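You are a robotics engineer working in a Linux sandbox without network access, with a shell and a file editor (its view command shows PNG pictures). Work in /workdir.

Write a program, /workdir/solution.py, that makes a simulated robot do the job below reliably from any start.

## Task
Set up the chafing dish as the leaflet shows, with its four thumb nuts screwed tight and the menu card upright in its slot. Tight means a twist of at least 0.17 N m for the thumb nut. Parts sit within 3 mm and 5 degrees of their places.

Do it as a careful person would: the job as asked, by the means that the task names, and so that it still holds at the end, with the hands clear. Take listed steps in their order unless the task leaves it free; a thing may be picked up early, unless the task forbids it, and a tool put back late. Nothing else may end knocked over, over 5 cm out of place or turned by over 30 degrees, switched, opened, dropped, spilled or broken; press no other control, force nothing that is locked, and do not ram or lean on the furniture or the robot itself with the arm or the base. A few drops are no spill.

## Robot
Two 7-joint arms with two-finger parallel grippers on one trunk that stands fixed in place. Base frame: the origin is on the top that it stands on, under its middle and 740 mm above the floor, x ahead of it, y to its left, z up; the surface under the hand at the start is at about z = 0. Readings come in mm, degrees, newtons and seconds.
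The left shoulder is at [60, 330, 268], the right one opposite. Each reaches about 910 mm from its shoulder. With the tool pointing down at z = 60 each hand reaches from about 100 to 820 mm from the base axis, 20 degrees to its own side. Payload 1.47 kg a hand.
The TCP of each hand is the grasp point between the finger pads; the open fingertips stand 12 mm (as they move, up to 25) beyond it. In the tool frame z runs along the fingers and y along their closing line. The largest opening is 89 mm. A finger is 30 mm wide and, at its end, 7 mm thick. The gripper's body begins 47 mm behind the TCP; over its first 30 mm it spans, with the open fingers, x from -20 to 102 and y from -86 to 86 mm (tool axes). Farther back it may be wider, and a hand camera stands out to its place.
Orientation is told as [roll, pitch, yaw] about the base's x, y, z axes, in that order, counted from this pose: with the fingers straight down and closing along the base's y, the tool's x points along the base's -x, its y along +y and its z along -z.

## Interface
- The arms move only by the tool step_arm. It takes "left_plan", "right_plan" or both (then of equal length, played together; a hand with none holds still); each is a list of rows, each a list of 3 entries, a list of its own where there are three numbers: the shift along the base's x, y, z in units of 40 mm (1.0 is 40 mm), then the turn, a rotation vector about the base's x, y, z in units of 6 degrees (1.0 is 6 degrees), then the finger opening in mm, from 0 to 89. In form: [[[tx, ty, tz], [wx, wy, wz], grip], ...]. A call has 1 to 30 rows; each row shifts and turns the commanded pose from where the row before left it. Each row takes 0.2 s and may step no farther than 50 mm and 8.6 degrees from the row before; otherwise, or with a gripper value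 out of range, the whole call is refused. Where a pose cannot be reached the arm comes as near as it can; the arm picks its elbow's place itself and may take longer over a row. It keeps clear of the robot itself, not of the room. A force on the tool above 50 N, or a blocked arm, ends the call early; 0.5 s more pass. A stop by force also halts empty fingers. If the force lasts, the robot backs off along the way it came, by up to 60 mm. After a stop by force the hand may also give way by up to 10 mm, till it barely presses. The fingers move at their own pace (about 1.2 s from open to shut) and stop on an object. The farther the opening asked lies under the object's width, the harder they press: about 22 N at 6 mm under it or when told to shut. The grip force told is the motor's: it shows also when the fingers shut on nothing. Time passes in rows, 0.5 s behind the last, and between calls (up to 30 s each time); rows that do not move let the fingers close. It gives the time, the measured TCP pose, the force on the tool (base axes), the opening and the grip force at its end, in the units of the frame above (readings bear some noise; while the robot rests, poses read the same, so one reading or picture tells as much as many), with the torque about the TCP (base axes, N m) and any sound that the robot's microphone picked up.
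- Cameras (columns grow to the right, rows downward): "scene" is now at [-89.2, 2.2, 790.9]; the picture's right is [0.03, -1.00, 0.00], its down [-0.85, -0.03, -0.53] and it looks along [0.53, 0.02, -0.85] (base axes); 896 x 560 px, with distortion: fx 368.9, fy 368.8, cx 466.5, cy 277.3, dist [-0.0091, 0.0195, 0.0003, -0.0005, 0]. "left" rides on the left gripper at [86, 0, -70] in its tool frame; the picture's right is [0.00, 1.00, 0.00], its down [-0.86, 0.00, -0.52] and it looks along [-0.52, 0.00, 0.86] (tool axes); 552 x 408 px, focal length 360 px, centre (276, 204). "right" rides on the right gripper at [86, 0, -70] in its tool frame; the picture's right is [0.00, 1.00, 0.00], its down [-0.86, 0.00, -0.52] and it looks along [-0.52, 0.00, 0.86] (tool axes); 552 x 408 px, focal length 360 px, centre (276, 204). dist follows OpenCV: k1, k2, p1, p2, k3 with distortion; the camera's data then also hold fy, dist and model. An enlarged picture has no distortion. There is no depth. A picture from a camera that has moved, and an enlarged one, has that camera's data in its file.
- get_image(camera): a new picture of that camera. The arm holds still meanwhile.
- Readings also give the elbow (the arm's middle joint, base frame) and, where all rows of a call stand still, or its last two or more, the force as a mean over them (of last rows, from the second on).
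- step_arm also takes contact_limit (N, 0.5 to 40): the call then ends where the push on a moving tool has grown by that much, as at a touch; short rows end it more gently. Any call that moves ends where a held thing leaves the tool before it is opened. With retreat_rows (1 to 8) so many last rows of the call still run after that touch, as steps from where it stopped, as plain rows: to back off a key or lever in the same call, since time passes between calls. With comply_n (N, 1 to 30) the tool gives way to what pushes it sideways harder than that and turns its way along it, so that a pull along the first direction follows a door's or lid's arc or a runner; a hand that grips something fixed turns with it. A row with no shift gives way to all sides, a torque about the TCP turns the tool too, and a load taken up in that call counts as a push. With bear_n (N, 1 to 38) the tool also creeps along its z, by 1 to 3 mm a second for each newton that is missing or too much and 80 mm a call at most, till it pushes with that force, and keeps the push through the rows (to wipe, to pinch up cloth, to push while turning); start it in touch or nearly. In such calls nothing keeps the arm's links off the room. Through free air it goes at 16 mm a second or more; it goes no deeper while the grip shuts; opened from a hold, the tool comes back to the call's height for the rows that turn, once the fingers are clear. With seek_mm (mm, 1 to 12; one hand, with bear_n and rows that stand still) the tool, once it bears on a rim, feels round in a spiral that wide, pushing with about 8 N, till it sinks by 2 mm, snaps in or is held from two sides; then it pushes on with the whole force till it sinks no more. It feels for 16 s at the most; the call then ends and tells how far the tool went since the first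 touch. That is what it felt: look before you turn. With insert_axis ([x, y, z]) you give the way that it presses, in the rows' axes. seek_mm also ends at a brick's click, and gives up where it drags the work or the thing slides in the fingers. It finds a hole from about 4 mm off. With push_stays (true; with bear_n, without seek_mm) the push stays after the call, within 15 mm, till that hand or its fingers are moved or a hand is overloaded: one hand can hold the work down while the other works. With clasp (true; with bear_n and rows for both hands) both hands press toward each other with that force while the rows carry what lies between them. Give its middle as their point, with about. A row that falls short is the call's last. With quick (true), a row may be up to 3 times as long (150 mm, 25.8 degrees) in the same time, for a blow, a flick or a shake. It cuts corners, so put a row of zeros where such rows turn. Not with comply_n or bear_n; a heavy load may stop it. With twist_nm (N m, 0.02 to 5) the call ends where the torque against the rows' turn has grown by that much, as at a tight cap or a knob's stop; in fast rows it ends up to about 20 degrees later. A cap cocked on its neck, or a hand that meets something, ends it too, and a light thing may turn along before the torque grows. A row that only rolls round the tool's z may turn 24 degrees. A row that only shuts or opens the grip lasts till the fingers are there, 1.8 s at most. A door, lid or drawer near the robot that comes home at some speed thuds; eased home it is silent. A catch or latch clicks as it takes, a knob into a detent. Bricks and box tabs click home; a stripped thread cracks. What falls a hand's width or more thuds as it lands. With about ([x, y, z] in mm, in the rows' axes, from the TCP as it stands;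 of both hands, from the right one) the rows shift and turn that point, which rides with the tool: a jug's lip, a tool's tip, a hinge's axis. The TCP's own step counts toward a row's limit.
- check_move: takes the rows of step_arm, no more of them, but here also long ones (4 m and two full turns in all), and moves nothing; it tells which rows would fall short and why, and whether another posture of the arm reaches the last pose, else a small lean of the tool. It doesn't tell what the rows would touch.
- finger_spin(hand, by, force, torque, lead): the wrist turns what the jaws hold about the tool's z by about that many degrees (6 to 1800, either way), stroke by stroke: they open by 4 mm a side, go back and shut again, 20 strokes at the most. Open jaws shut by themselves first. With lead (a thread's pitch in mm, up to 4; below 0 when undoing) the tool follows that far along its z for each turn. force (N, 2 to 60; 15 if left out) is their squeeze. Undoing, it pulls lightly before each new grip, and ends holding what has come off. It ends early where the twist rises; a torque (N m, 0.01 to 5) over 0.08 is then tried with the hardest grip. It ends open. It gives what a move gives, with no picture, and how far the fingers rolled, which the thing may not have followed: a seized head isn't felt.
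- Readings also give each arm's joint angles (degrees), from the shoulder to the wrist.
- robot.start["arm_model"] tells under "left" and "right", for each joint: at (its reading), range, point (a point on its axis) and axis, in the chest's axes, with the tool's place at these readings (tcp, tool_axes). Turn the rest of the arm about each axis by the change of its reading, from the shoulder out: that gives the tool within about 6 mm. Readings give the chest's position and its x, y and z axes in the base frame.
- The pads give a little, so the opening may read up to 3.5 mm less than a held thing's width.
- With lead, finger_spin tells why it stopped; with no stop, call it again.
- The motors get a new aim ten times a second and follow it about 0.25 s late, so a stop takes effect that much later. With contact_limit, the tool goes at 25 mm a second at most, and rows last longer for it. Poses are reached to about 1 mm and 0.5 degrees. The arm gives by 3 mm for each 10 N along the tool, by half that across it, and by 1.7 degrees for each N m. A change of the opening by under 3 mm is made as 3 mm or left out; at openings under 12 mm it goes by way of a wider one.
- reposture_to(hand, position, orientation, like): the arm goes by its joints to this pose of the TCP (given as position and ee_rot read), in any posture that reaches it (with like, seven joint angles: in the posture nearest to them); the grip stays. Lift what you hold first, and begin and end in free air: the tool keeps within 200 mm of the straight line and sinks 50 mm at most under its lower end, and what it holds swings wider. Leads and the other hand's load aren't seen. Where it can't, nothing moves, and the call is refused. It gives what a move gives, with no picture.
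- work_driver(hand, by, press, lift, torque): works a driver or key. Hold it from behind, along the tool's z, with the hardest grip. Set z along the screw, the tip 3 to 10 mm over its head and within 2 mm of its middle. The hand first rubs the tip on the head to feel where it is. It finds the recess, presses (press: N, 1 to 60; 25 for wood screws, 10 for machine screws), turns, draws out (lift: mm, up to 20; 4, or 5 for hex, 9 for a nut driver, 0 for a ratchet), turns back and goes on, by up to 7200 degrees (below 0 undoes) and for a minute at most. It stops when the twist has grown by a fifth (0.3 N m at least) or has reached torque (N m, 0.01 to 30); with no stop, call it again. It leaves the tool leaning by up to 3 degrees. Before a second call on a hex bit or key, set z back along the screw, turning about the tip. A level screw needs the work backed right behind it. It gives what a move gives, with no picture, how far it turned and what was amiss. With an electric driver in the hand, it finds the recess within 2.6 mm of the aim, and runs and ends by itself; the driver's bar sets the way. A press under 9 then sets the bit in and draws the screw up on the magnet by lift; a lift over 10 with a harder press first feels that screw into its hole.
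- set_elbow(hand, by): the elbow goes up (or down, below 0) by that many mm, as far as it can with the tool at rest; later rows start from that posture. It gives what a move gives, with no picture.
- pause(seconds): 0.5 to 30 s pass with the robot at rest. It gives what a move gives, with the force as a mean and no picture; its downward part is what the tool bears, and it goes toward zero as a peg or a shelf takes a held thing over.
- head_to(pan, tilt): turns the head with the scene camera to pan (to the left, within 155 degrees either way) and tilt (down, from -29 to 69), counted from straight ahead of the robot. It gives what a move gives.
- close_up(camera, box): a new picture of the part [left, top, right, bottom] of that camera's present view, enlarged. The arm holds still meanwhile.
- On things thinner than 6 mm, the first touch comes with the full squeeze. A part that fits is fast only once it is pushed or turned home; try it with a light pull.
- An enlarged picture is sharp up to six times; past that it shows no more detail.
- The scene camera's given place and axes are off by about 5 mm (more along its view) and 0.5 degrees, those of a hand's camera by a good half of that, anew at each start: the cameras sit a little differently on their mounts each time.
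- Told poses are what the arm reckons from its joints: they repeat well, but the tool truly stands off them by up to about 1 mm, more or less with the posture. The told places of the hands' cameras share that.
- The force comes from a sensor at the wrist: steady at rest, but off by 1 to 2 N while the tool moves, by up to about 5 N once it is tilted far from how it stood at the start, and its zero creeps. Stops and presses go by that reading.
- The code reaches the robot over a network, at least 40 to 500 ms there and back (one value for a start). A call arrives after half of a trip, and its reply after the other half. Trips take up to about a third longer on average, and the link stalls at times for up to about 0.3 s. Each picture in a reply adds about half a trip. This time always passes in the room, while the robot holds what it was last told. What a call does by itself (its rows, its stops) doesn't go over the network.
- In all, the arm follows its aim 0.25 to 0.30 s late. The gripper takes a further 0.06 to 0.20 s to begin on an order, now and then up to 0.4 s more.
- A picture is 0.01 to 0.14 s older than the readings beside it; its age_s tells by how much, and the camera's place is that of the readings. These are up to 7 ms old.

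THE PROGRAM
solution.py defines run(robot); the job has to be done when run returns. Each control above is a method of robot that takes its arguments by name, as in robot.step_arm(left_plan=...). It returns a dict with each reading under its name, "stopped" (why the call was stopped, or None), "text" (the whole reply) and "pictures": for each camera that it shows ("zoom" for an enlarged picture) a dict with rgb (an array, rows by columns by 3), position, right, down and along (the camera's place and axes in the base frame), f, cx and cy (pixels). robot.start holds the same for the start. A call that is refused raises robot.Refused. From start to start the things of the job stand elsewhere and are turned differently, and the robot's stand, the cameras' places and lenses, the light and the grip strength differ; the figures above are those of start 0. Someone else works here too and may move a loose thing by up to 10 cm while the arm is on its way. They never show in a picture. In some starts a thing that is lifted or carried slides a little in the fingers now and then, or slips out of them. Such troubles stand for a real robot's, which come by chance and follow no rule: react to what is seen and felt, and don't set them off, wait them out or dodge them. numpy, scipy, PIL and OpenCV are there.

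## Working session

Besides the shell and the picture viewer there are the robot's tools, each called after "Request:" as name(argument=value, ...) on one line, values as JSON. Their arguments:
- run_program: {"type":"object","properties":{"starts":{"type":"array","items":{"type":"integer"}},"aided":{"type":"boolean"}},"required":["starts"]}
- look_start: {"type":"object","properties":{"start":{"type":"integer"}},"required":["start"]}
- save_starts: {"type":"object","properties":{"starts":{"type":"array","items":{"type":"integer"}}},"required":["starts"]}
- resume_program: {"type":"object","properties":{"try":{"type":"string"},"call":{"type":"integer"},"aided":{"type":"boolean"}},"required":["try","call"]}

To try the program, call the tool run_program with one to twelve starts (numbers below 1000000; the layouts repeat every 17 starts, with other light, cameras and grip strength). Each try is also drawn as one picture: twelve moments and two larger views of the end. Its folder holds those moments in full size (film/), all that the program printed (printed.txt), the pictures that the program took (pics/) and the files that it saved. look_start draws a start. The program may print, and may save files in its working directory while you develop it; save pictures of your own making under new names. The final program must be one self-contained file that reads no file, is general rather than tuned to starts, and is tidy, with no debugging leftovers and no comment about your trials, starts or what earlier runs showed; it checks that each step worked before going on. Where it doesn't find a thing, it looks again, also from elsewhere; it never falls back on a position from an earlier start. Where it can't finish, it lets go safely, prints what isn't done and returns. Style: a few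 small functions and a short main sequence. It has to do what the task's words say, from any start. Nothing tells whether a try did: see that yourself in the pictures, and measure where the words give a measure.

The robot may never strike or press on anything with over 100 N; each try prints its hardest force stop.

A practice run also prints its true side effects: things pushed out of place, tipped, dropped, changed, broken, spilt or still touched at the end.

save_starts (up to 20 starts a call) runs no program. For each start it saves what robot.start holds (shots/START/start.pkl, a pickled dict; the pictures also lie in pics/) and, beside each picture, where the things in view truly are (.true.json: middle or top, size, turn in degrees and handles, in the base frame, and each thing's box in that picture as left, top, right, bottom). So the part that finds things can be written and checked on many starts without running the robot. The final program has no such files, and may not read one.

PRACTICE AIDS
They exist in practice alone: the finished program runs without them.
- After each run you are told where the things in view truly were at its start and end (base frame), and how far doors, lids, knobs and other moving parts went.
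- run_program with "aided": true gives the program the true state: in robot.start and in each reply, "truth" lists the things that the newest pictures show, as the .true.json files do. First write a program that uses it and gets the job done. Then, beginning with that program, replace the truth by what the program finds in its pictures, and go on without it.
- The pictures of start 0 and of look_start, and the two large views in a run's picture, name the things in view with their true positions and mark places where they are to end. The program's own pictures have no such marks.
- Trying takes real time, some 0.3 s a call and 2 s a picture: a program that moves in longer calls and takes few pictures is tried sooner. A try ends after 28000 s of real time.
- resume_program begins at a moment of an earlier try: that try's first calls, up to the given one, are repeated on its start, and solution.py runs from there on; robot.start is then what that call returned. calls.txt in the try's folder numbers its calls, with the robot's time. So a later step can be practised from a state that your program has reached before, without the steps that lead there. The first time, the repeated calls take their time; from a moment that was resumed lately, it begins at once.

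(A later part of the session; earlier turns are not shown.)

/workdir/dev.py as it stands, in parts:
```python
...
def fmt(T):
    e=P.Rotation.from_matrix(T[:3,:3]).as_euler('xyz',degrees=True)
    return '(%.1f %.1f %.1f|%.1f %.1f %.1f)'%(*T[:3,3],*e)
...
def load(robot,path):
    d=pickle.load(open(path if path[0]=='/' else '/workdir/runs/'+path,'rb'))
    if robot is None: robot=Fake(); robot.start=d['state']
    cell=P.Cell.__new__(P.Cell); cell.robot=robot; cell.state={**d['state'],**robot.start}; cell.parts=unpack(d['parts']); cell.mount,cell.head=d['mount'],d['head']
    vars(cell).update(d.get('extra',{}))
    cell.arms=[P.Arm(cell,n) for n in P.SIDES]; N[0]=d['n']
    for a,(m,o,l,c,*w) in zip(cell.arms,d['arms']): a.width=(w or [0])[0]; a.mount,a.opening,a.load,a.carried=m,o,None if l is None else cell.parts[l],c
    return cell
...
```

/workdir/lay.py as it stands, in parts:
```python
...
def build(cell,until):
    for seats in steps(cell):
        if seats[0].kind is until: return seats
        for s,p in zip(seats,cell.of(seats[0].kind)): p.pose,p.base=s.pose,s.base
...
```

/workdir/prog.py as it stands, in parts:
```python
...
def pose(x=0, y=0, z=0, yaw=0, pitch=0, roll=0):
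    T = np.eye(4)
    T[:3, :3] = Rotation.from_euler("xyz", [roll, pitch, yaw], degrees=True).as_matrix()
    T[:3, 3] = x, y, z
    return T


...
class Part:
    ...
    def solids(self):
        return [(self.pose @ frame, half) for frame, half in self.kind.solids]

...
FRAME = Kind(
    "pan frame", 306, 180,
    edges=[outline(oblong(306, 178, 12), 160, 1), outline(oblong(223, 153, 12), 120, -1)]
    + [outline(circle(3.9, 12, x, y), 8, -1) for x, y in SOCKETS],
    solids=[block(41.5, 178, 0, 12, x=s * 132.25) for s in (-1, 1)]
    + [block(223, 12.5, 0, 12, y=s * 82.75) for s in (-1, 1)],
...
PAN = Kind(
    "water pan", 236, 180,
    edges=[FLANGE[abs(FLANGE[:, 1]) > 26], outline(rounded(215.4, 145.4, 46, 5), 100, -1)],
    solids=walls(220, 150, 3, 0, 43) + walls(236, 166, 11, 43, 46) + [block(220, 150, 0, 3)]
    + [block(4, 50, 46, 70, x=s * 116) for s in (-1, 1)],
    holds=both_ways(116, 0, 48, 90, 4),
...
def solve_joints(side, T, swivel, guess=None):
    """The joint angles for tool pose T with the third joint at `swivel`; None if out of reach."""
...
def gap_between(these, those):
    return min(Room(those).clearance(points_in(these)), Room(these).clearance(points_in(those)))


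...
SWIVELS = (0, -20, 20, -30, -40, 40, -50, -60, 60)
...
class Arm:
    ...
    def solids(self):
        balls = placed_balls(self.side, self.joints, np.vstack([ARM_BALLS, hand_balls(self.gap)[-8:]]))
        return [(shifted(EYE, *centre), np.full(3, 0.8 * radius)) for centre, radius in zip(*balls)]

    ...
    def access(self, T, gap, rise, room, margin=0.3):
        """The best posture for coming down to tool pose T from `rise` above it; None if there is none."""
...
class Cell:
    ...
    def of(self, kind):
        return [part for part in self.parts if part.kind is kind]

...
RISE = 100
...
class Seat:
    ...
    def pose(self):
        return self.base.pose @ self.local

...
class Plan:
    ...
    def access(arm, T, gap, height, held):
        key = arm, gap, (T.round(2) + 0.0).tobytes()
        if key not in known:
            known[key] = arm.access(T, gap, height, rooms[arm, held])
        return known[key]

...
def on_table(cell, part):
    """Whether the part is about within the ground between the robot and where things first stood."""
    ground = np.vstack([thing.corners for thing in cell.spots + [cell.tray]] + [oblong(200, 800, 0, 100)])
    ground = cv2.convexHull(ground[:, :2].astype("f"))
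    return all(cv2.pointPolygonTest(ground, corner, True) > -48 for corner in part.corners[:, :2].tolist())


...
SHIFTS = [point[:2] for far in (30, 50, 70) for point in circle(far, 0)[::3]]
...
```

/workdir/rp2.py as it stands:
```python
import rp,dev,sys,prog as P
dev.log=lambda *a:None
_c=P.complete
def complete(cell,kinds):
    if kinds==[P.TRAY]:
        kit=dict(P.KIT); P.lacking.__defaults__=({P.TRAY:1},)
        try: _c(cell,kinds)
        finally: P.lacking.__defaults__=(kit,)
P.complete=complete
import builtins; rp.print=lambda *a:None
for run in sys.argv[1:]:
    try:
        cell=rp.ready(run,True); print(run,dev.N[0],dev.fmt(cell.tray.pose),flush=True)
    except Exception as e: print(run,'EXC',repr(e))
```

Request:
run_program(starts=[318,319,320,321,322,323,324,325,326,327,328,329])

```text
start 318: the program ran to its end; ended at 2032 s after 727 calls; force stops 0; side effects: none; picture: runs/058_start318/film.png
truly, at the start (base frame, mm): burner tray middle [530.0, -110.0, 17.0], turned 144.0 degrees; square leg middle [770.0, -49.0, 66.0], turned 136.0 degrees; square leg middle [735.0, -14.0, 66.0], turned 136.0 degrees; square leg middle [699.0, 21.0, 66.0], turned 136.0 degrees; square leg middle [663.0, 56.0, 66.0], turned 136.0 degrees; fuel can middle [432.0, 276.0, 21.0], turned 147.0 degrees; fuel can middle [347.0, 340.0, 21.0], turned 142.0 degrees; pan frame middle [894.0, -260.0, 6.0], turned 133.0 degrees; water pan middle [696.0, -395.0, 35.0], turned 130.0 degrees; food dish middle [272.0, 6.0, 32.0], turned -122.0 degrees; dish lid middle [396.0, 126.0, 16.0], turned -135.0 degrees; food dish middle [173.0, 154.0, 32.0], turned -130.0 degrees; dish lid middle [267.0, 251.0, 16.0], turned -133.0 degrees; menu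 card middle [595.0, 122.0, 33.0], turned 136.0 degrees; thumb nut middle [538.0, 188.0, 10.0], turned 155.0 degrees; thumb nut middle [484.0, 213.0, 10.0], turned 130.0 degrees
truly, at the end (base frame, mm): burner tray middle [530.0, -110.0, 17.0], turned 144.0 degrees; square leg middle [378.0, -87.0, 73.0], turned 52.0 degrees; square leg middle [670.0, -152.0, 73.0], turned 142.0 degrees; square leg middle [448.0, 10.0, 73.0], turned 142.0 degrees; square leg middle [599.0, -249.0, 73.0], turned 142.0 degrees; fuel can middle [569.0, -152.0, 33.0], turned 156.0 degrees; fuel can middle [479.0, -87.0, 33.0], turned 135.0 degrees; pan frame middle [524.0, -121.0, 118.0], turned 144.0 degrees; water pan middle [524.0, -120.0, 116.0], turned 144.0 degrees; food dish middle [568.0, -151.0, 117.0], turned 144.0 degrees; dish lid middle [566.0, -150.0, 157.0], turned 143.0 degrees; food dish middle [481.0, -88.0, 117.0], turned 144.0 degrees; dish lid middle [481.0, -88.0, 157.0], turned 144.0 degrees; menu card middle [583.0, -37.0, 40.0], turned 144.0 degrees; thumb nut middle [448.0, 10.0, 134.0], turned 140.0 degrees; thumb nut middle [378.0, -87.0, 134.0], turned 113.0 degrees
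Trying again: the thumb nut doesn't go in
Trying again: the thumb nut doesn't go in
Trying again: the thumb nut doesn't go in

start 319: the program ran to its end; ended at 1229 s after 674 calls; force stops 0; side effects: none; picture: runs/058_start319/film.png
truly, at the start (base frame, mm): burner tray middle [551.0, 93.0, 17.0], turned 84.0 degrees; square leg middle [711.0, -41.0, 66.0], turned 89.0 degrees; square leg middle [713.0, 9.0, 66.0], turned 89.0 degrees; square leg middle [714.0, 59.0, 66.0], turned 89.0 degrees; square leg middle [715.0, 109.0, 66.0], turned 89.0 degrees; fuel can middle [733.0, 432.0, 21.0], turned 87.0 degrees; fuel can middle [728.0, 564.0, 21.0], turned 87.0 degrees; pan frame middle [675.0, -245.0, 6.0], turned 90.0 degrees; water pan middle [467.0, -260.0, 35.0], turned 93.0 degrees; food dish middle [458.0, 351.0, 32.0], turned -175.0 degrees; dish lid middle [597.0, 359.0, 16.0], turned -171.0 degrees; food dish middle [353.0, 524.0, 32.0], turned 157.0 degrees; dish lid middle [605.0, 551.0, 16.0], turned -166.0 degrees; menu card middle [718.0, 204.0, 33.0], turned 89.0 degrees; thumb nut middle [756.0, 310.0, 10.0], turned 96.0 degrees; thumb nut middle [769.0, 371.0, 10.0], turned 101.0 degrees
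truly, at the end (base frame, mm): burner tray middle [513.0, 98.0, 17.0], turned 84.0 degrees; square leg middle [456.0, 242.0, 73.0], turned 84.0 degrees; square leg middle [428.0, -31.0, 73.0], turned 84.0 degrees; square leg middle [576.0, 229.0, 73.0], turned 82.0 degrees; fuel can middle [508.0, 153.0, 33.0], turned 82.0 degrees; fuel can middle [496.0, 44.0, 33.0], turned 81.0 degrees; pan frame middle [503.0, 100.0, 118.0], turned 84.0 degrees; water pan middle [467.0, -260.0, 35.0], turned 93.0 degrees; food dish middle [458.0, 351.0, 32.0], turned -175.0 degrees; dish lid middle [597.0, 359.0, 16.0], turned -171.0 degrees; food dish middle [353.0, 524.0, 32.0], turned 157.0 degrees; dish lid middle [605.0, 551.0, 16.0], turned -166.0 degrees; menu card middle [718.0, 203.0, 33.0], turned 89.0 degrees; thumb nut middle [756.0, 310.0, 10.0], turned 96.0 degrees; thumb nut middle [769.0, 371.0, 10.0], turned 101.0 degrees; thumb nut middle [576.0, 229.0, 134.0], turned 93.0 degrees
Trying again: the thumb nut doesn't get tight
Trying again: a thumb nut can't be found
Trying again: a thumb nut can't be found
Trying again: a thumb nut can't be found
Trying again: a thumb nut can't be found
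Trying again: a thumb nut can't be found
Trying again: a thumb nut can't be found
Giving up: the thumb nut doesn't get into its place
Not in place: thumb nut, thumb nut, thumb nut, water pan, food dish, food dish, dish lid, dish lid, menu card

start 320: the program ran to its end; ended at 1551 s after 626 calls; force stops 0; side effects: none; picture: runs/058_start320/film.png
truly, at the start (base frame, mm): burner tray middle [537.0, -117.0, 17.0], turned 131.0 degrees; square leg middle [742.0, -69.0, 66.0], turned 128.0 degrees; square leg middle [711.0, -30.0, 66.0], turned 128.0 degrees; square leg middle [680.0, 10.0, 66.0], turned 128.0 degrees; square leg middle [650.0, 49.0, 66.0], turned 128.0 degrees; fuel can middle [422.0, 282.0, 21.0], turned 137.0 degrees; fuel can middle [344.0, 365.0, 21.0], turned 129.0 degrees; pan frame middle [900.0, -285.0, 6.0], turned 135.0 degrees; water pan middle [709.0, -410.0, 35.0], turned 142.0 degrees; food dish middle [317.0, 17.0, 32.0], turned -137.0 degrees; dish lid middle [385.0, 97.0, 16.0], turned -135.0 degrees; food dish middle [177.0, 133.0, 32.0], turned -130.0 degrees; dish lid middle [282.0, 240.0, 16.0], turned -126.0 degrees; menu card middle [591.0, 124.0, 33.0], turned 128.0 degrees; thumb nut middle [523.0, 189.0, 10.0], turned 137.0 degrees; thumb nut middle [505.0, 233.0, 10.0], turned 131.0 degrees
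truly, at the end (base frame, mm): burner tray middle [537.0, -117.0, 17.0], turned 131.0 degrees; square leg middle [394.0, -59.0, 73.0], turned 128.0 degrees; square leg middle [486.0, 19.0, 73.0], turned 128.0 degrees; square leg middle [572.0, -267.0, 73.0], turned 38.0 degrees; square leg middle [664.0, -189.0, 73.0], turned 128.0 degrees; fuel can middle [565.0, -165.0, 33.0], turned 133.0 degrees; fuel can middle [493.0, -83.0, 33.0], turned 124.0 degrees; pan frame middle [530.0, -125.0, 118.0], turned 131.0 degrees; water pan middle [529.0, -125.0, 116.0], turned 131.0 degrees; food dish middle [493.0, -85.0, 117.0], turned -49.0 degrees; dish lid middle [494.0, -83.0, 157.0], turned -49.0 degrees; food dish middle [564.0, -164.0, 117.0], turned -49.0 degrees; dish lid middle [565.0, -165.0, 157.0], turned -49.0 degrees; menu card middle [607.0, -58.0, 40.0], turned 131.0 degrees; thumb nut middle [486.0, 19.0, 134.0], turned 129.0 degrees; thumb nut middle [394.0, -59.0, 134.0], turned 117.0 degrees

start 321: the program ran to its end; ended at 244 s after 116 calls; force stops 0; side effects: none; picture: runs/058_start321/film.png
truly, at the start (base frame, mm): burner tray middle [545.0, -101.0, 17.0], turned 133.0 degrees; square leg middle [782.0, -59.0, 66.0], turned 144.0 degrees; square leg middle [742.0, -30.0, 66.0], turned 144.0 degrees; square leg middle [701.0, -1.0, 66.0], turned 144.0 degrees; fuel can middle [427.0, 259.0, 21.0], turned 123.0 degrees; fuel can middle [362.0, 341.0, 21.0], turned 120.0 degrees; pan frame middle [872.0, -249.0, 6.0], turned 136.0 degrees; water pan middle [717.0, -405.0, 35.0], turned 127.0 degrees; food dish middle [294.0, 28.0, 32.0], turned -140.0 degrees; dish lid middle [386.0, 123.0, 16.0], turned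 -143.0 degrees; food dish middle [131.0, 147.0, 32.0], turned -111.0 degrees; dish lid middle [251.0, 241.0, 16.0], turned -143.0 degrees; menu card middle [585.0, 86.0, 32.0], turned 144.0 degrees; thumb nut middle [558.0, 186.0, 10.0], turned 126.0 degrees; thumb nut middle [498.0, 200.0, 10.0], turned 141.0 degrees; thumb nut middle [507.0, 134.0, 10.0], turned 103.0 degrees
truly, at the end (base frame, mm): burner tray middle [545.0, -101.0, 17.0], turned 133.0 degrees; square leg middle [782.0, -59.0, 66.0], turned 144.0 degrees; square leg middle [742.0, -30.0, 66.0], turned 144.0 degrees; square leg middle [701.0, -1.0, 66.0], turned 144.0 degrees; fuel can middle [427.0, 259.0, 21.0], turned 123.0 degrees; fuel can middle [362.0, 341.0, 21.0], turned 120.0 degrees; pan frame middle [872.0, -249.0, 6.0], turned 136.0 degrees; water pan middle [717.0, -405.0, 35.0], turned 127.0 degrees; food dish middle [294.0, 28.0, 32.0], turned -140.0 degrees; dish lid middle [386.0, 123.0, 16.0], turned -143.0 degrees; food dish middle [131.0, 147.0, 32.0], turned -111.0 degrees; dish lid middle [251.0, 241.0, 16.0], turned -143.0 degrees; menu card middle [585.0, 86.0, 32.0], turned 144.0 degrees; thumb nut middle [558.0, 186.0, 10.0], turned 126.0 degrees; thumb nut middle [498.0, 200.0, 10.0], turned 141.0 degrees; thumb nut middle [507.0, 134.0, 10.0], turned 103.0 degrees
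Giving up: the cameras can't be calibrated on the burner tray
Not in place: fuel can, leg, pan frame, thumb nut, water pan, food dish, dish lid, menu card

start 322: the program ran to its end; ended at 1118 s after 638 calls; force stops 0; side effects: cd knob3 on the floor; picture: runs/058_start322/film.png
truly, at the start (base frame, mm): burner tray middle [549.0, -81.0, 17.0], turned 140.0 degrees; square leg middle [789.0, -56.0, 66.0], turned 137.0 degrees; square leg middle [753.0, -22.0, 66.0], turned 137.0 degrees; square leg middle [716.0, 13.0, 66.0], turned 137.0 degrees; square leg middle [679.0, 47.0, 66.0], turned 137.0 degrees; fuel can middle [434.0, 281.0, 21.0], turned 145.0 degrees; fuel can middle [319.0, 341.0, 21.0], turned 140.0 degrees; pan frame middle [903.0, -270.0, 6.0], turned 133.0 degrees; water pan middle [710.0, -404.0, 35.0], turned 133.0 degrees; food dish middle [298.0, 32.0, 32.0], turned -131.0 degrees; dish lid middle [388.0, 115.0, 16.0], turned -135.0 degrees; food dish middle [122.0, 143.0, 32.0], turned -116.0 degrees; dish lid middle [237.0, 267.0, 16.0], turned -145.0 degrees; menu card middle [610.0, 111.0, 33.0], turned 137.0 degrees; thumb nut middle [533.0, 192.0, 10.0], turned 161.0 degrees; thumb nut middle [488.0, 219.0, 10.0], turned 156.0 degrees
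truly, at the end (base frame, mm): burner tray middle [549.0, -81.0, 17.0], turned 140.0 degrees; square leg middle [398.0, -47.0, 73.0], turned 50.0 degrees; square leg middle [476.0, 44.0, 73.0], turned -130.0 degrees; square leg middle [685.0, -133.0, 73.0], turned 137.0 degrees; square leg middle [607.0, -224.0, 73.0], turned 140.0 degrees; fuel can middle [584.0, -126.0, 33.0], turned 150.0 degrees; fuel can middle [500.0, -55.0, 33.0], turned 145.0 degrees; pan frame middle [541.0, -89.0, 118.0], turned 140.0 degrees; water pan middle [710.0, -404.0, 35.0], turned 133.0 degrees; food dish middle [298.0, 32.0, 32.0], turned -131.0 degrees; dish lid middle [388.0, 115.0, 16.0], turned -135.0 degrees; food dish middle [122.0, 143.0, 32.0], turned -116.0 degrees; dish lid middle [237.0, 267.0, 16.0], turned -145.0 degrees; menu card middle [610.0, 111.0, 33.0], turned 137.0 degrees; thumb nut middle [533.0, 192.0, 10.0], turned 161.0 degrees; thumb nut middle [488.0, 219.0, 10.0], turned 156.0 degrees
Trying again: the thumb nut has slipped
Trying again: a thumb nut can't be found
Trying again: a thumb nut can't be found
Trying again: a thumb nut can't be found
Trying again: a thumb nut can't be found
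Trying again: a thumb nut can't be found
Trying again: a thumb nut can't be found
Giving up: the thumb nut doesn't get into its place
Not in place: thumb nut, thumb nut, thumb nut, water pan, food dish, food dish, dish lid, dish lid, menu card

start 323: the program ran to its end; ended at 651 s after 364 calls; force stops 0; side effects: none; picture: runs/058_start323/film.png
truly, at the start (base frame, mm): burner tray middle [525.0, -119.0, 17.0], turned 138.0 degrees; square leg middle [771.0, -76.0, 66.0], turned 144.0 degrees; square leg middle [731.0, -46.0, 66.0], turned 144.0 degrees; square leg middle [690.0, -17.0, 66.0], turned 144.0 degrees; square leg middle [650.0, 12.0, 66.0], turned 144.0 degrees; fuel can middle [405.0, 251.0, 21.0], turned 129.0 degrees; fuel can middle [367.0, 343.0, 21.0], turned 127.0 degrees; pan frame middle [891.0, -307.0, 6.0], turned 139.0 degrees; water pan middle [684.0, -392.0, 35.0], turned 133.0 degrees; food dish middle [288.0, 21.0, 32.0], turned -149.0 degrees; dish lid middle [384.0, 120.0, 16.0], turned -129.0 degrees; food dish middle [148.0, 149.0, 32.0], turned -139.0 degrees; dish lid middle [268.0, 235.0, 16.0], turned -139.0 degrees; menu card middle [573.0, 68.0, 33.0], turned 144.0 degrees; thumb nut middle [526.0, 179.0, 10.0], turned 131.0 degrees; thumb nut middle [485.0, 224.0, 10.0], turned 153.0 degrees
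truly, at the end (base frame, mm): burner tray middle [525.0, -119.0, 17.0], turned 138.0 degrees; square leg middle [376.0, -80.0, 73.0], turned 48.0 degrees; square leg middle [660.0, -174.0, 73.0], turned 138.0 degrees; square leg middle [456.0, 9.0, 73.0], turned 139.0 degrees; square leg middle [580.0, -263.0, 73.0], turned 138.0 degrees; fuel can middle [559.0, -164.0, 33.0], turned 132.0 degrees; fuel can middle [477.0, -91.0, 33.0], turned 129.0 degrees; pan frame middle [953.0, -331.0, 6.0], turned 140.0 degrees; water pan middle [685.0, -442.0, 35.0], turned 133.0 degrees; food dish middle [288.0, 21.0, 32.0], turned -149.0 degrees; dish lid middle [384.0, 120.0, 16.0], turned -129.0 degrees; food dish middle [148.0, 149.0, 32.0], turned -139.0 degrees; dish lid middle [268.0, 235.0, 16.0], turned -139.0 degrees; menu card middle [573.0, 68.0, 33.0], turned 144.0 degrees; thumb nut middle [526.0, 179.0, 10.0], turned 131.0 degrees; thumb nut middle [485.0, 224.0, 10.0], turned 153.0 degrees
Trying again: the pan frame is not where it should be
Trying again: no pan frame can be brought to its place
Trying again: no pan frame can be brought to its place
Trying again: no pan frame can be brought to its place
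Trying again: no pan frame can be brought to its place
Trying again: no pan frame can be brought to its place
Trying again: no pan frame can be brought to its place
Giving up: the pan frame doesn't get into its place
Not in place: pan frame, thumb nut, thumb nut, thumb nut, thumb nut, water pan, food dish, food dish, dish lid, dish lid, menu card

start 324: the program ran to its end; ended at 2228 s after 847 calls; force stops 0; side effects: none; picture: runs/058_start324/film.png
truly, at the start (base frame, mm): burner tray middle [567.0, 108.0, 17.0], turned 88.0 degrees; square leg middle [734.0, -37.0, 66.0], turned 95.0 degrees; square leg middle [730.0, 13.0, 66.0], turned 95.0 degrees; square leg middle [726.0, 63.0, 66.0], turned 95.0 degrees; square leg middle [722.0, 113.0, 66.0], turned 95.0 degrees; fuel can middle [759.0, 442.0, 21.0], turned 99.0 degrees; fuel can middle [720.0, 532.0, 21.0], turned 84.0 degrees; pan frame middle [691.0, -251.0, 6.0], turned 90.0 degrees; water pan middle [480.0, -203.0, 35.0], turned 89.0 degrees; food dish middle [474.0, 360.0, 32.0], turned -167.0 degrees; dish lid middle [606.0, 357.0, 16.0], turned -180.0 degrees; food dish middle [416.0, 528.0, 32.0], turned -175.0 degrees; dish lid middle [587.0, 540.0, 16.0], turned -169.0 degrees; menu card middle [714.0, 207.0, 33.0], turned 95.0 degrees; thumb nut middle [762.0, 309.0, 10.0], turned 80.0 degrees; thumb nut middle [687.0, 419.0, 10.0], turned 79.0 degrees
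truly, at the end (base frame, mm): burner tray middle [527.0, 109.0, 17.0], turned 89.0 degrees; square leg middle [453.0, -27.0, 73.0], turned 86.0 degrees; square leg middle [459.0, 247.0, 73.0], turned 177.0 degrees; square leg middle [573.0, -29.0, 73.0], turned 87.0 degrees; square leg middle [579.0, 245.0, 73.0], turned 87.0 degrees; fuel can middle [514.0, 54.0, 33.0], turned 98.0 degrees; fuel can middle [518.0, 164.0, 33.0], turned 83.0 degrees; pan frame middle [517.0, 108.0, 118.0], turned 89.0 degrees; water pan middle [515.0, 102.0, 139.0], turned 89.0 degrees; food dish middle [474.0, 360.0, 32.0], turned -167.0 degrees; dish lid middle [606.0, 357.0, 16.0], turned -180.0 degrees; food dish middle [416.0, 528.0, 32.0], turned -175.0 degrees; dish lid middle [587.0, 540.0, 16.0], turned -169.0 degrees; menu card middle [714.0, 207.0, 33.0], turned 95.0 degrees; thumb nut middle [459.0, 247.0, 134.0], turned 86.0 degrees; thumb nut middle [579.0, 245.0, 134.0], turned 67.0 degrees
Trying again: the pan frame has slipped
Trying again: the water pan has prised the fingers apart and needs a new grip
Trying again: the water pan can't be found
Trying again: the water pan can't be found
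Trying again: the water pan can't be found
Trying again: the water pan can't be found
Trying again: the water pan can't be found
Trying again: the water pan can't be found
Giving up: the water pan doesn't get into its place
Not in place: water pan, food dish, food dish, dish lid, dish lid, menu card

start 325: the program ran to its end; ended at 1923 s after 722 calls; force stops 0; side effects: none; picture: runs/058_start325/film.png
truly, at the start (base frame, mm): burner tray middle [522.0, -91.0, 17.0], turned 134.0 degrees; square leg middle [757.0, -60.0, 66.0], turned 140.0 degrees; square leg middle [718.0, -28.0, 66.0], turned 141.0 degrees; square leg middle [707.0, 5.0, 62.0], turned 141.0 degrees; square leg middle [657.0, 22.0, 63.0], turned 141.0 degrees; fuel can middle [434.0, 264.0, 21.0], turned 153.0 degrees; fuel can middle [378.0, 324.0, 21.0], turned 136.0 degrees; pan frame middle [909.0, -268.0, 6.0], turned 134.0 degrees; water pan middle [695.0, -391.0, 35.0], turned 143.0 degrees; food dish middle [282.0, 28.0, 32.0], turned -136.0 degrees; dish lid middle [371.0, 109.0, 16.0], turned -140.0 degrees; food dish middle [146.0, 154.0, 32.0], turned -145.0 degrees; dish lid middle [263.0, 255.0, 16.0], turned -125.0 degrees; menu card middle [568.0, 99.0, 32.0], turned 141.0 degrees; thumb nut middle [527.0, 177.0, 10.0], turned 139.0 degrees; thumb nut middle [487.0, 220.0, 10.0], turned 125.0 degrees
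truly, at the end (base frame, mm): burner tray middle [493.0, -117.0, 17.0], turned 134.0 degrees; square leg middle [346.0, -69.0, 73.0], turned -137.0 degrees; square leg middle [432.0, 15.0, 73.0], turned 132.0 degrees; square leg middle [624.0, -180.0, 73.0], turned 133.0 degrees; square leg middle [538.0, -264.0, 73.0], turned 133.0 degrees; fuel can middle [524.0, -163.0, 33.0], turned 153.0 degrees; fuel can middle [446.0, -84.0, 33.0], turned 135.0 degrees; pan frame middle [484.0, -123.0, 118.0], turned 135.0 degrees; water pan middle [484.0, -122.0, 116.0], turned 135.0 degrees; food dish middle [521.0, -160.0, 117.0], turned 135.0 degrees; dish lid middle [522.0, -162.0, 157.0], turned 135.0 degrees; food dish middle [447.0, -86.0, 117.0], turned -46.0 degrees; dish lid middle [448.0, -85.0, 157.0], turned -46.0 degrees; menu card middle [558.0, -53.0, 40.0], turned 134.0 degrees; thumb nut middle [432.0, 16.0, 134.0], turned 131.0 degrees; thumb nut middle [346.0, -69.0, 134.0], turned 122.0 degrees
Trying again: the leg is not where it should be

start 326: the program ran to its end; ended at 1680 s after 730 calls; force stops 0; side effects: none; picture: runs/058_start326/film.png
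truly, at the start (base frame, mm): burner tray middle [524.0, -118.0, 17.0], turned 132.0 degrees; square leg middle [739.0, -83.0, 66.0], turned 141.0 degrees; square leg middle [701.0, -52.0, 66.0], turned 141.0 degrees; square leg middle [662.0, -20.0, 66.0], turned 141.0 degrees; square leg middle [623.0, 11.0, 66.0], turned 141.0 degrees; fuel can middle [443.0, 268.0, 21.0], turned 149.0 degrees; fuel can middle [330.0, 352.0, 21.0], turned 117.0 degrees; pan frame middle [858.0, -268.0, 6.0], turned 139.0 degrees; water pan middle [692.0, -432.0, 35.0], turned 134.0 degrees; food dish middle [269.0, -11.0, 32.0], turned -120.0 degrees; dish lid middle [375.0, 93.0, 16.0], turned -138.0 degrees; food dish middle [144.0, 151.0, 32.0], turned -154.0 degrees; dish lid middle [272.0, 240.0, 16.0], turned -137.0 degrees; menu card middle [549.0, 71.0, 33.0], turned 141.0 degrees; thumb nut middle [551.0, 193.0, 10.0], turned 144.0 degrees; thumb nut middle [511.0, 217.0, 10.0], turned 124.0 degrees
truly, at the end (base frame, mm): burner tray middle [495.0, -144.0, 17.0], turned 132.0 degrees; square leg middle [350.0, -90.0, 73.0], turned 40.0 degrees; square leg middle [624.0, -212.0, 73.0], turned 130.0 degrees; square leg middle [535.0, -293.0, 73.0], turned 130.0 degrees; square leg middle [440.0, -9.0, 73.0], turned 130.0 degrees; fuel can middle [524.0, -192.0, 33.0], turned 141.0 degrees; fuel can middle [451.0, -110.0, 33.0], turned 114.0 degrees; pan frame middle [487.0, -151.0, 118.0], turned 132.0 degrees; water pan middle [488.0, -150.0, 116.0], turned 132.0 degrees; food dish middle [523.0, -189.0, 117.0], turned -47.0 degrees; dish lid middle [522.0, -190.0, 157.0], turned 133.0 degrees; food dish middle [452.0, -113.0, 117.0], turned 132.0 degrees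; dish lid middle [452.0, -112.0, 157.0], turned 132.0 degrees; menu card middle [562.0, -82.0, 40.0], turned 132.0 degrees; thumb nut middle [440.0, -9.0, 134.0], turned 127.0 degrees; thumb nut middle [350.0, -90.0, 134.0], turned 116.0 degrees
Trying again: the water pan is not where it should be
Trying again: the food dish is not where it should be

start 327: the program ran to its end; ended at 1653 s after 715 calls; force stops 0; side effects: none; picture: runs/058_start327/film.png
truly, at the start (base frame, mm): burner tray middle [556.0, -86.0, 17.0], turned 139.0 degrees; square leg middle [755.0, -72.0, 66.0], turned 135.0 degrees; square leg middle [720.0, -36.0, 66.0], turned 135.0 degrees; square leg middle [685.0, -1.0, 66.0], turned 135.0 degrees; square leg middle [650.0, 35.0, 66.0], turned 135.0 degrees; fuel can middle [424.0, 253.0, 21.0], turned 137.0 degrees; fuel can middle [337.0, 365.0, 21.0], turned 148.0 degrees; pan frame middle [880.0, -277.0, 6.0], turned 135.0 degrees; water pan middle [709.0, -426.0, 35.0], turned 141.0 degrees; food dish middle [285.0, 22.0, 32.0], turned -144.0 degrees; dish lid middle [386.0, 113.0, 16.0], turned -130.0 degrees; food dish middle [117.0, 115.0, 32.0], turned -96.0 degrees; dish lid middle [248.0, 247.0, 16.0], turned -131.0 degrees; menu card middle [583.0, 102.0, 33.0], turned 135.0 degrees; thumb nut middle [544.0, 198.0, 10.0], turned 143.0 degrees; thumb nut middle [486.0, 217.0, 10.0], turned 132.0 degrees
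truly, at the end (base frame, mm): burner tray middle [531.0, -114.0, 17.0], turned 139.0 degrees; square leg middle [381.0, -79.0, 73.0], turned 47.0 degrees; square leg middle [667.0, -167.0, 73.0], turned 137.0 degrees; square leg middle [588.0, -258.0, 73.0], turned 137.0 degrees; square leg middle [459.0, 12.0, 73.0], turned 137.0 degrees; fuel can middle [565.0, -159.0, 33.0], turned 142.0 degrees; fuel can middle [483.0, -87.0, 33.0], turned 153.0 degrees; pan frame middle [524.0, -122.0, 118.0], turned 140.0 degrees; water pan middle [524.0, -122.0, 116.0], turned 140.0 degrees; food dish middle [564.0, -156.0, 117.0], turned 139.0 degrees; dish lid middle [564.0, -158.0, 157.0], turned 140.0 degrees; food dish middle [483.0, -88.0, 117.0], turned 140.0 degrees; dish lid middle [485.0, -87.0, 157.0], turned 139.0 degrees; menu card middle [589.0, -45.0, 40.0], turned 140.0 degrees; thumb nut middle [459.0, 12.0, 134.0], turned 140.0 degrees; thumb nut middle [381.0, -79.0, 134.0], turned 107.0 degrees
Trying again: the menu card has slipped

start 328: the program ran to its end; ended at 1501 s after 665 calls; force stops 0; side effects: none; picture: runs/058_start328/film.png
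truly, at the start (base frame, mm): burner tray middle [543.0, 113.0, 17.0], turned 91.0 degrees; square leg middle [732.0, -47.0, 66.0], turned 91.0 degrees; square leg middle [732.0, 3.0, 66.0], turned 91.0 degrees; square leg middle [731.0, 53.0, 66.0], turned 91.0 degrees; square leg middle [730.0, 103.0, 66.0], turned 91.0 degrees; fuel can middle [751.0, 449.0, 21.0], turned 85.0 degrees; pan frame middle [674.0, -273.0, 6.0], turned 93.0 degrees; water pan middle [476.0, -209.0, 35.0], turned 90.0 degrees; food dish middle [470.0, 366.0, 32.0], turned -180.0 degrees; dish lid middle [601.0, 365.0, 16.0], turned 173.0 degrees; food dish middle [432.0, 527.0, 32.0], turned 177.0 degrees; dish lid middle [563.0, 560.0, 16.0], turned 179.0 degrees; menu card middle [729.0, 198.0, 33.0], turned 91.0 degrees; thumb nut middle [767.0, 320.0, 10.0], turned 88.0 degrees; thumb nut middle [780.0, 370.0, 10.0], turned 93.0 degrees; thumb nut middle [711.0, 301.0, 10.0], turned 102.0 degrees
truly, at the end (base frame, mm): burner tray middle [542.0, 113.0, 17.0], turned 91.0 degrees; square leg middle [475.0, -25.0, 73.0], turned 89.0 degrees; square leg middle [469.0, 248.0, 73.0], turned -1.0 degrees; square leg middle [595.0, -23.0, 73.0], turned 89.0 degrees; square leg middle [588.0, 251.0, 73.0], turned 89.0 degrees; fuel can middle [531.0, 167.0, 33.0], turned 87.0 degrees; pan frame middle [533.0, 113.0, 118.0], turned 91.0 degrees; water pan middle [531.0, 113.0, 116.0], turned 91.0 degrees; food dish middle [533.0, 59.0, 117.0], turned 91.0 degrees; dish lid middle [530.0, 165.0, 157.0], turned 91.0 degrees; food dish middle [530.0, 166.0, 117.0], turned 91.0 degrees; dish lid middle [534.0, 59.0, 157.0], turned 91.0 degrees; menu card middle [633.0, 116.0, 40.0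], turned 91.0 degrees; thumb nut middle [469.0, 248.0, 134.0], turned 76.0 degrees; thumb nut middle [475.0, -25.0, 134.0], turned 86.0 degrees; thumb nut middle [588.0, 251.0, 134.0], turned 92.0 degrees

start 329: the program ran to its end; ended at 2284 s after 1046 calls; force stops 0; side effects: none; picture: runs/058_start329/film.png
truly, at the start (base frame, mm): burner tray middle [539.0, -94.0, 17.0], turned 133.0 degrees; square leg middle [750.0, -101.0, 66.0], turned 126.0 degrees; square leg middle [720.0, -60.0, 66.0], turned 126.0 degrees; square leg middle [691.0, -20.0, 66.0], turned 126.0 degrees; square leg middle [661.0, 20.0, 66.0], turned 126.0 degrees; fuel can middle [421.0, 266.0, 21.0], turned 160.0 degrees; fuel can middle [350.0, 326.0, 21.0], turned 116.0 degrees; pan frame middle [870.0, -260.0, 6.0], turned 133.0 degrees; water pan middle [695.0, -374.0, 35.0], turned 136.0 degrees; food dish middle [291.0, 8.0, 32.0], turned -141.0 degrees; dish lid middle [384.0, 120.0, 16.0], turned -141.0 degrees; food dish middle [122.0, 78.0, 32.0], turned -135.0 degrees; dish lid middle [224.0, 260.0, 16.0], turned -156.0 degrees; menu card middle [605.0, 97.0, 33.0], turned 126.0 degrees; thumb nut middle [547.0, 185.0, 10.0], turned 153.0 degrees; thumb nut middle [511.0, 230.0, 10.0], turned 117.0 degrees
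truly, at the end (base frame, mm): burner tray middle [539.0, -94.0, 17.0], turned 133.0 degrees; square leg middle [393.0, -43.0, 73.0], turned 42.0 degrees; square leg middle [480.0, 39.0, 73.0], turned 42.0 degrees; square leg middle [668.0, -160.0, 73.0], turned 132.0 degrees; square leg middle [581.0, -242.0, 73.0], turned 132.0 degrees; fuel can middle [569.0, -142.0, 33.0], turned 153.0 degrees; fuel can middle [493.0, -62.0, 33.0], turned 111.0 degrees; pan frame middle [531.0, -103.0, 118.0], turned 134.0 degrees; water pan middle [531.0, -103.0, 116.0], turned 134.0 degrees; food dish middle [566.0, -140.0, 117.0], turned 135.0 degrees; dish lid middle [568.0, -140.0, 157.0], turned 134.0 degrees; food dish middle [493.0, -65.0, 117.0], turned -47.0 degrees; dish lid middle [495.0, -63.0, 157.0], turned 133.0 degrees; menu card middle [604.0, -31.0, 40.0], turned 133.0 degrees; thumb nut middle [480.0, 39.0, 134.0], turned 159.0 degrees; thumb nut middle [393.0, -43.0, 134.0], turned -170.0 degrees
Trying again: the fuel can has slipped
Trying again: the fuel can has slipped
Trying again: the thumb nut has slipped
Trying again: the thumb nut has slipped
Trying again: the thumb nut has slipped
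Trying again: the thumb nut has slipped
```

```bash
cd /workdir && export OMP_NUM_THREADS=1 && (python rp2.py 058_start324 058_start319 > rp2.out 2>&1 &); python pp.py 058_start319 330 480; echo; python pp.py 058_start322 360 470; echo;  python pp.py 058_start323 235 364; echo; python pp.py 058_start324 470 620; cat pp.py; grep -n "finger_spin" runs/058_start319/calls.txt | cut -c1-300
```

```text
330P s r r 334P 335P s 337P 338P s s f s s f s s f s s s 351P 352P r s 355H r s 358P s 360P s s 363P s r r 367P 368P s 370P 371P s s s s f s s f s s f f f f s s s r s 391H 392H r r 395P r r 398P r 400P r s 403H r r 406P r r 409P r 411P r s 414H r 416P r 418P r 420P r 422P r 424P r 426P r 428P r 430P r 432P r s r 436P r 438P r 440P r 442P r 444P r 446P r 448P r 450P r 452P r s 455H 456H r 458P r 460P r 462P r 464P 465P 466P r 468P r 470P r 472P r 474P r 476P r s r 480P

s r s r s 365H 366H r r 369P r 371P r r 374P r s 377H r r 380P r 382P r r 385P r s 388H r 390P r 392P r 394P r 396P r 398P r 400P r 402P r 404P r 406P r s r 410P r 412P r 414P r 416P r 418P r 420P r 422P r 424P r 426P r s 429H 430H r 432P r 434P r 436P r 438P r 440P r 442P r 444P r 446P r 448P r s r 452P r 454P r 456P r 458P r 460P r 462P r 464P r 466P r 468P r s

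r 236P r s 239P s 241P s s s s s s r 249P r 251P r s 254P s 256P 257H s s s r s 263H 264H r r 267P r r s r r 273P r r s 277H 278H 279H 280H 281H r r 284P r r s r r 290P r r s 294H 295H 296H 297H 298H r r 301P r r s r r 307P r r s 311H 312H 313H 314H 315H r r 318P r r s r r 324P r r s 328H 329H 330H 331H 332H r r 335P r r s r r 341P r r s 345H 346H 347H 348H 349H r r 352P r r s r r 358P r r s 362H 363H 364H

s s r s r s 476P s 478P s f s s f s s f s s f s s s 493P 494P r s 497H r 499P r s 502P s 504P s s s s 509P s r r s s s s r s 519H 520H 521H r 523P r 525P r r 528P r s 531H r 533P r 535P r r 538P r s 541H r r 544P r 546P r r 549P r s 552H r 554P r 556P r r 559P r s 562H r 564P r 566P r r 569P r s 572H 573H 574H r 576P r 578P r r 581P r s 584H r 586P r 588P r r 591P r s 594H r r 597P r 599P r r 602P r s 605H r 607P r 609P r r 612P r s 615H r 617P r 619P r
"""pp.py RUN A B: list calls with camera; pp.py RUN m n1 n2..: montage of a pure run's pictures"""
import sys,glob,os,json,cv2,numpy as np
run=sys.argv[1]; calls=[l.split() for l in open(f'runs/{run}/calls.txt')]; pc=[int(c[0]) for c in calls if c[-1] in('close_up','get_image')]
fs=sorted((f for f in glob.glob(f'runs/{run}/pics/*.png') if '/000_' not in f),key=lambda f:int(os.path.basename(f).split('_')[0])); F=dict(zip(pc,fs))
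if sys.argv[2]=='m':
    ims=[]; h=int(os.environ.get('H',340))
    for a in sys.argv[3:]:
        im=cv2.imread(F[int(a)]); im=cv2.resize(im,(im.shape[1]*h//im.shape[0],h),interpolation=cv2.INTER_AREA); cv2.putText(im,a,(4,16),0,.6,(0,255,255),2); ims.append(im)
    n=int(os.environ.get('N',3)); rows=[np.hstack(ims[i:i+n]) for i in range(0,len(ims),n)]; w=max(r.shape[1] for r in rows)
    cv2.imwrite('v/a.png',np.vstack([np.pad(r,((0,0),(0,w-r.shape[1]),(0,0))) for r in rows]))
else:
    print(*[f"{c[0]}{'H' if json.load(open(F[int(c[0])][:-3]+'json'))['position'][2]>700 else 'P'}" if int(c[0]) in F else c[-1][0] for c in calls if int(sys.argv[2])<=int(c[0])<=int(sys.argv[3])])
341:341 526.6 s finger_spin
344:344 605.0 s finger_spin
347:347 630.7 s finger_spin
376:376 725.4 s finger_spin
379:379 804.2 s finger_spin
382:382 813.9 s finger_spin
383:383 816.0 s finger_spin
384:384 818.1 s finger_spin
385:385 820.2 s finger_spin
```

```bash
cd /workdir && export OMP_NUM_THREADS=1 && cat > t32.py <<'E'
import dev,lay,sys,fake,prog as P
from prog import *
dev.log=lambda *a:None
cell=lay.load(0); seat=lay.build(cell,FRAME)[0]; fr=cell.of(FRAME)[0]; pan=cell.of(PAN)[0]
fr.pose=pose(953,-331,0,140); pan.pose=pose(685,-442,0,133)
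for arm in cell.arms:
    room=arm.room()
    for h in FRAME.drags:
        T=fr.pose@h.outside
        w=arm.access(T,h.width+h.berth,RISE,room)
        ik=[s for s in SWIVELS if solve_joints(arm.side,T,s) is not None]
        if w or ik: print(arm.name,dev.fmt(T),round(h.cost),w and round(w.cost),len(ik), 'w40',bool(arm.access(T,h.width+h.berth,40,room)))
print(on_table(cell,fr))
for x,y in SHIFTS:
    moved=[fr.moved(pose(k*x,k*y,4.5)) for k in (.5,1)]
    print(round(x),round(y),[(round(gap_between(m.solids,cell.solids(but=[fr]))),on_table(cell,m)) for m in moved],end='; ')
E
timeout 200 python t32.py; sed -n 85,135p src/b_parts.py; sed -n 228,258p src/b_parts.py
```

```text
right (848.4 -249.9 31.0|180.0 -36.0 50.0) 29 None 9 w40 False
right (847.5 -251.0 30.0|180.0 -48.0 50.0) 38 None 9 w40 False
right (847.5 -251.0 30.0|180.0 48.0 -130.0) 38 None 9 w40 False
right (848.4 -249.9 31.0|-180.0 36.0 -130.0) 29 None 9 w40 False
right (866.8 -228.0 30.0|180.0 -48.0 50.0) 43 None 9 w40 False
right (866.8 -228.0 30.0|180.0 48.0 -130.0) 43 None 9 w40 False
right (830.1 -271.7 30.8|180.0 -24.0 50.0) 24 None 9 w40 False
right (829.1 -272.9 31.0|180.0 -36.0 50.0) 34 None 9 w40 False
right (828.2 -273.9 30.0|180.0 -48.0 50.0) 43 None 9 w40 False
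right (828.2 -273.9 30.0|180.0 48.0 -130.0) 43 None 9 w40 False
right (829.1 -272.9 31.0|-180.0 36.0 -130.0) 34 None 9 w40 False
right (830.1 -271.7 30.8|180.0 24.0 -130.0) 24 None 9 w40 False
right (810.8 -294.7 30.8|180.0 -24.0 50.0) 29 None 9 w40 False
right (809.8 -295.9 31.0|180.0 -36.0 50.0) 39 None 9 w40 False
right (809.0 -296.9 30.0|180.0 -48.0 50.0) 48 None 9 w40 False
right (809.0 -296.9 30.0|180.0 48.0 -130.0) 48 None 9 w40 False
right (809.8 -295.9 31.0|-180.0 36.0 -130.0) 39 None 9 w40 False
right (810.8 -294.7 30.8|180.0 24.0 -130.0) 29 None 9 w40 False
False
30 0 [(96, False), (107, False)]; 26 15 [(100, False), (114, False)]; 15 26 [(100, False), (114, False)]; 0 30 [(96, False), (106, False)]; -15 26 [(89, False), (92, True)]; -26 15 [(82, False), (78, True)]; -30 0 [(76, False), (65, True)]; -26 -15 [(72, False), (59, False)]; -15 -26 [(72, False), (59, False)]; 0 -30 [(76, False), (67, False)]; 15 -26 [(83, False), (80, False)]; 26 -15 [(90, False), (94, False)]; 50 0 [(103, False), (121, False)]; 43 25 [(109, False), (133, False)]; 25 43 [(109, False), (120, False)]; 0 50 [(102, False), (97, False)]; -25 43 [(91, False), (82, True)]; -43 25 [(79, True), (72, True)]; -50 0 [(69, True), (52, True)]; -43 -25 [(63, False), (41, False)]; -25 -43 [(64, False), (42, False)]; 0 -50 [(70, False), (54, False)]; 25 -43 [(81, False), (75, False)]; 43 -25 [(93, False), (100, False)]; 70 0 [(111, False), (136, False)]; 61 35 [(119, False), (152, False)]; 35 61 [(118, False), (117, False)]; 0 70 [(106, False), (84, False)]; -35 61 [(93, True), (63, True)]; -61 35 [(76, True), (60, True)]; -70 0 [(62, True), (39, True)]; -61 -35 [(54, False), (22, False)]; -35 -61 [(55, False), (23, False)]; 0 -70 [(64, False), (42, False)]; 35 -61 [(78, False), (71, False)]; 61 -35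 [(96, False), (106, False)];     def box(self):
        """The middle and the half sizes of a box round it."""
        corners = Part(self, EYE).corners
        return (corners.min(0) + corners.max(0)) / 2, np.ptp(corners, axis=0) / 2

    @property
    def span(self):
        return 2 * norm(self.box[1])


@dataclass(eq=False)
class Part:
    kind: Kind
    pose: np.ndarray
    base: "Part" = None                             # the part that it sits in or on
    lost: bool = False
    nudges: int = 0

    @property
    def root(self):
        return self.base.root if self.base else self

    @property
    def solids(self):
        return [(self.pose @ frame, half) for frame, half in self.kind.solids]

    @property
    def corners(self):
        return np.vstack([apply(frame, list(product(*zip(-half, half)))) for frame, half in self.solids])

    @property
    def middle(self):
        return apply(self.pose, self.kind.box[0])

    def moved(self, move):
        return Part(self.kind, move @ self.pose)


def turns_of(kind):
    """The turns about its upright axis after which a part looks the same."""
    return range(0, 360, kind.period or 15)


def nearest_like(kind, T, near):
    """Of the poses in which a part looks as it does at T, the one that is turned least from `near`."""
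    return min((T @ pose(yaw=yaw) for yaw in turns_of(kind)), key=lambda like: norm(turn_between(like, near)))


def fingertip(gap):
    """How far the fingertips stand beyond the TCP at this opening."""
    return np.sqrt(55 ** 2 - (gap / 2 - 9) ** 2) - 30
    holds=all_round(64, 16, 90) + all_round(79, 16, 90, 6) + slanted([80, 95, 62], -45, 16)
    + slanted([50, 25, 75], -90, 16) + lying(16, [50, 30, 70, 10, 90]),
    twins=[pose(yaw=30), pose(yaw=60), pose(z=100, roll=180)], topples=120)
FRAME = Kind(
    "pan frame", 306, 180,
    edges=[outline(oblong(306, 178, 12), 160, 1), outline(oblong(223, 153, 12), 120, -1)]
    + [outline(circle(3.9, 12, x, y), 8, -1) for x, y in SOCKETS],
    solids=[block(41.5, 178, 0, 12, x=s * 132.25) for s in (-1, 1)]
    + [block(223, 12.5, 0, 12, y=s * 82.75) for s in (-1, 1)],
    holds=[hold for (low, cost), off in product(((-8, 0), (0.7, 4)), (0, -12, 12))
           for hold in both_ways(132.25, off, low, 90, 41.5, cost + 2 * abs(off))
           + both_ways(off, 82.75, low, 0, 12.5, cost + 2 * abs(off) + 50)],
    drags=[hold for off in (0, -30, 30, -60, 60) for hold in both_ways(132.25, off, 3, 90, 41.5, abs(off) / 6)],
    topples=64)
NUT = Kind(
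    "thumb nut", 25, 0,
    edges=[outline(circle(10.65, 17.25), 16, 0), outline(circle(12.15, 12.45), 16, 0), outline(circle(4.4, 0), 12, 0)],
    hulls=[(np.r_[circle(12.3, 0), circle(12.3, 12.45), circle(10.65, 17.25), circle(3, 20)], 32, 1, YELLOW)],
    solids=disc(12.5, 0, 12.5) + disc(10.7, 12.5, 17.5),
    holds=all_round(2.5, 24.5) + slanted([18], -45, 24.5) + slanted([7], -90, 24.5) + upside_down(-2.5, 24.5),
    twins=[pose(z=20, roll=180)], topples=180, tint=0.33)
PAN = Kind(
    "water pan", 236, 180,
    edges=[FLANGE[abs(FLANGE[:, 1]) > 26], outline(rounded(215.4, 145.4, 46, 5), 100, -1)],
    solids=walls(220, 150, 3, 0, 43) + walls(236, 166, 11, 43, 46) + [block(220, 150, 0, 3)]
    + [block(4, 50, 46, 70, x=s * 116) for s in (-1, 1)],
    holds=both_ways(116, 0, 48, 90, 4),
    drags=both_ways(116, 0, 48, 90, 4) + both_ways(0, 77.5, 34, 0, 11, 10), topples=88, droop=70)
DISH = Kind(
    "food dish", 138, 180,
    edges=[outline(rounded(95, 131, 63.5, 7), 56, -1)],
```

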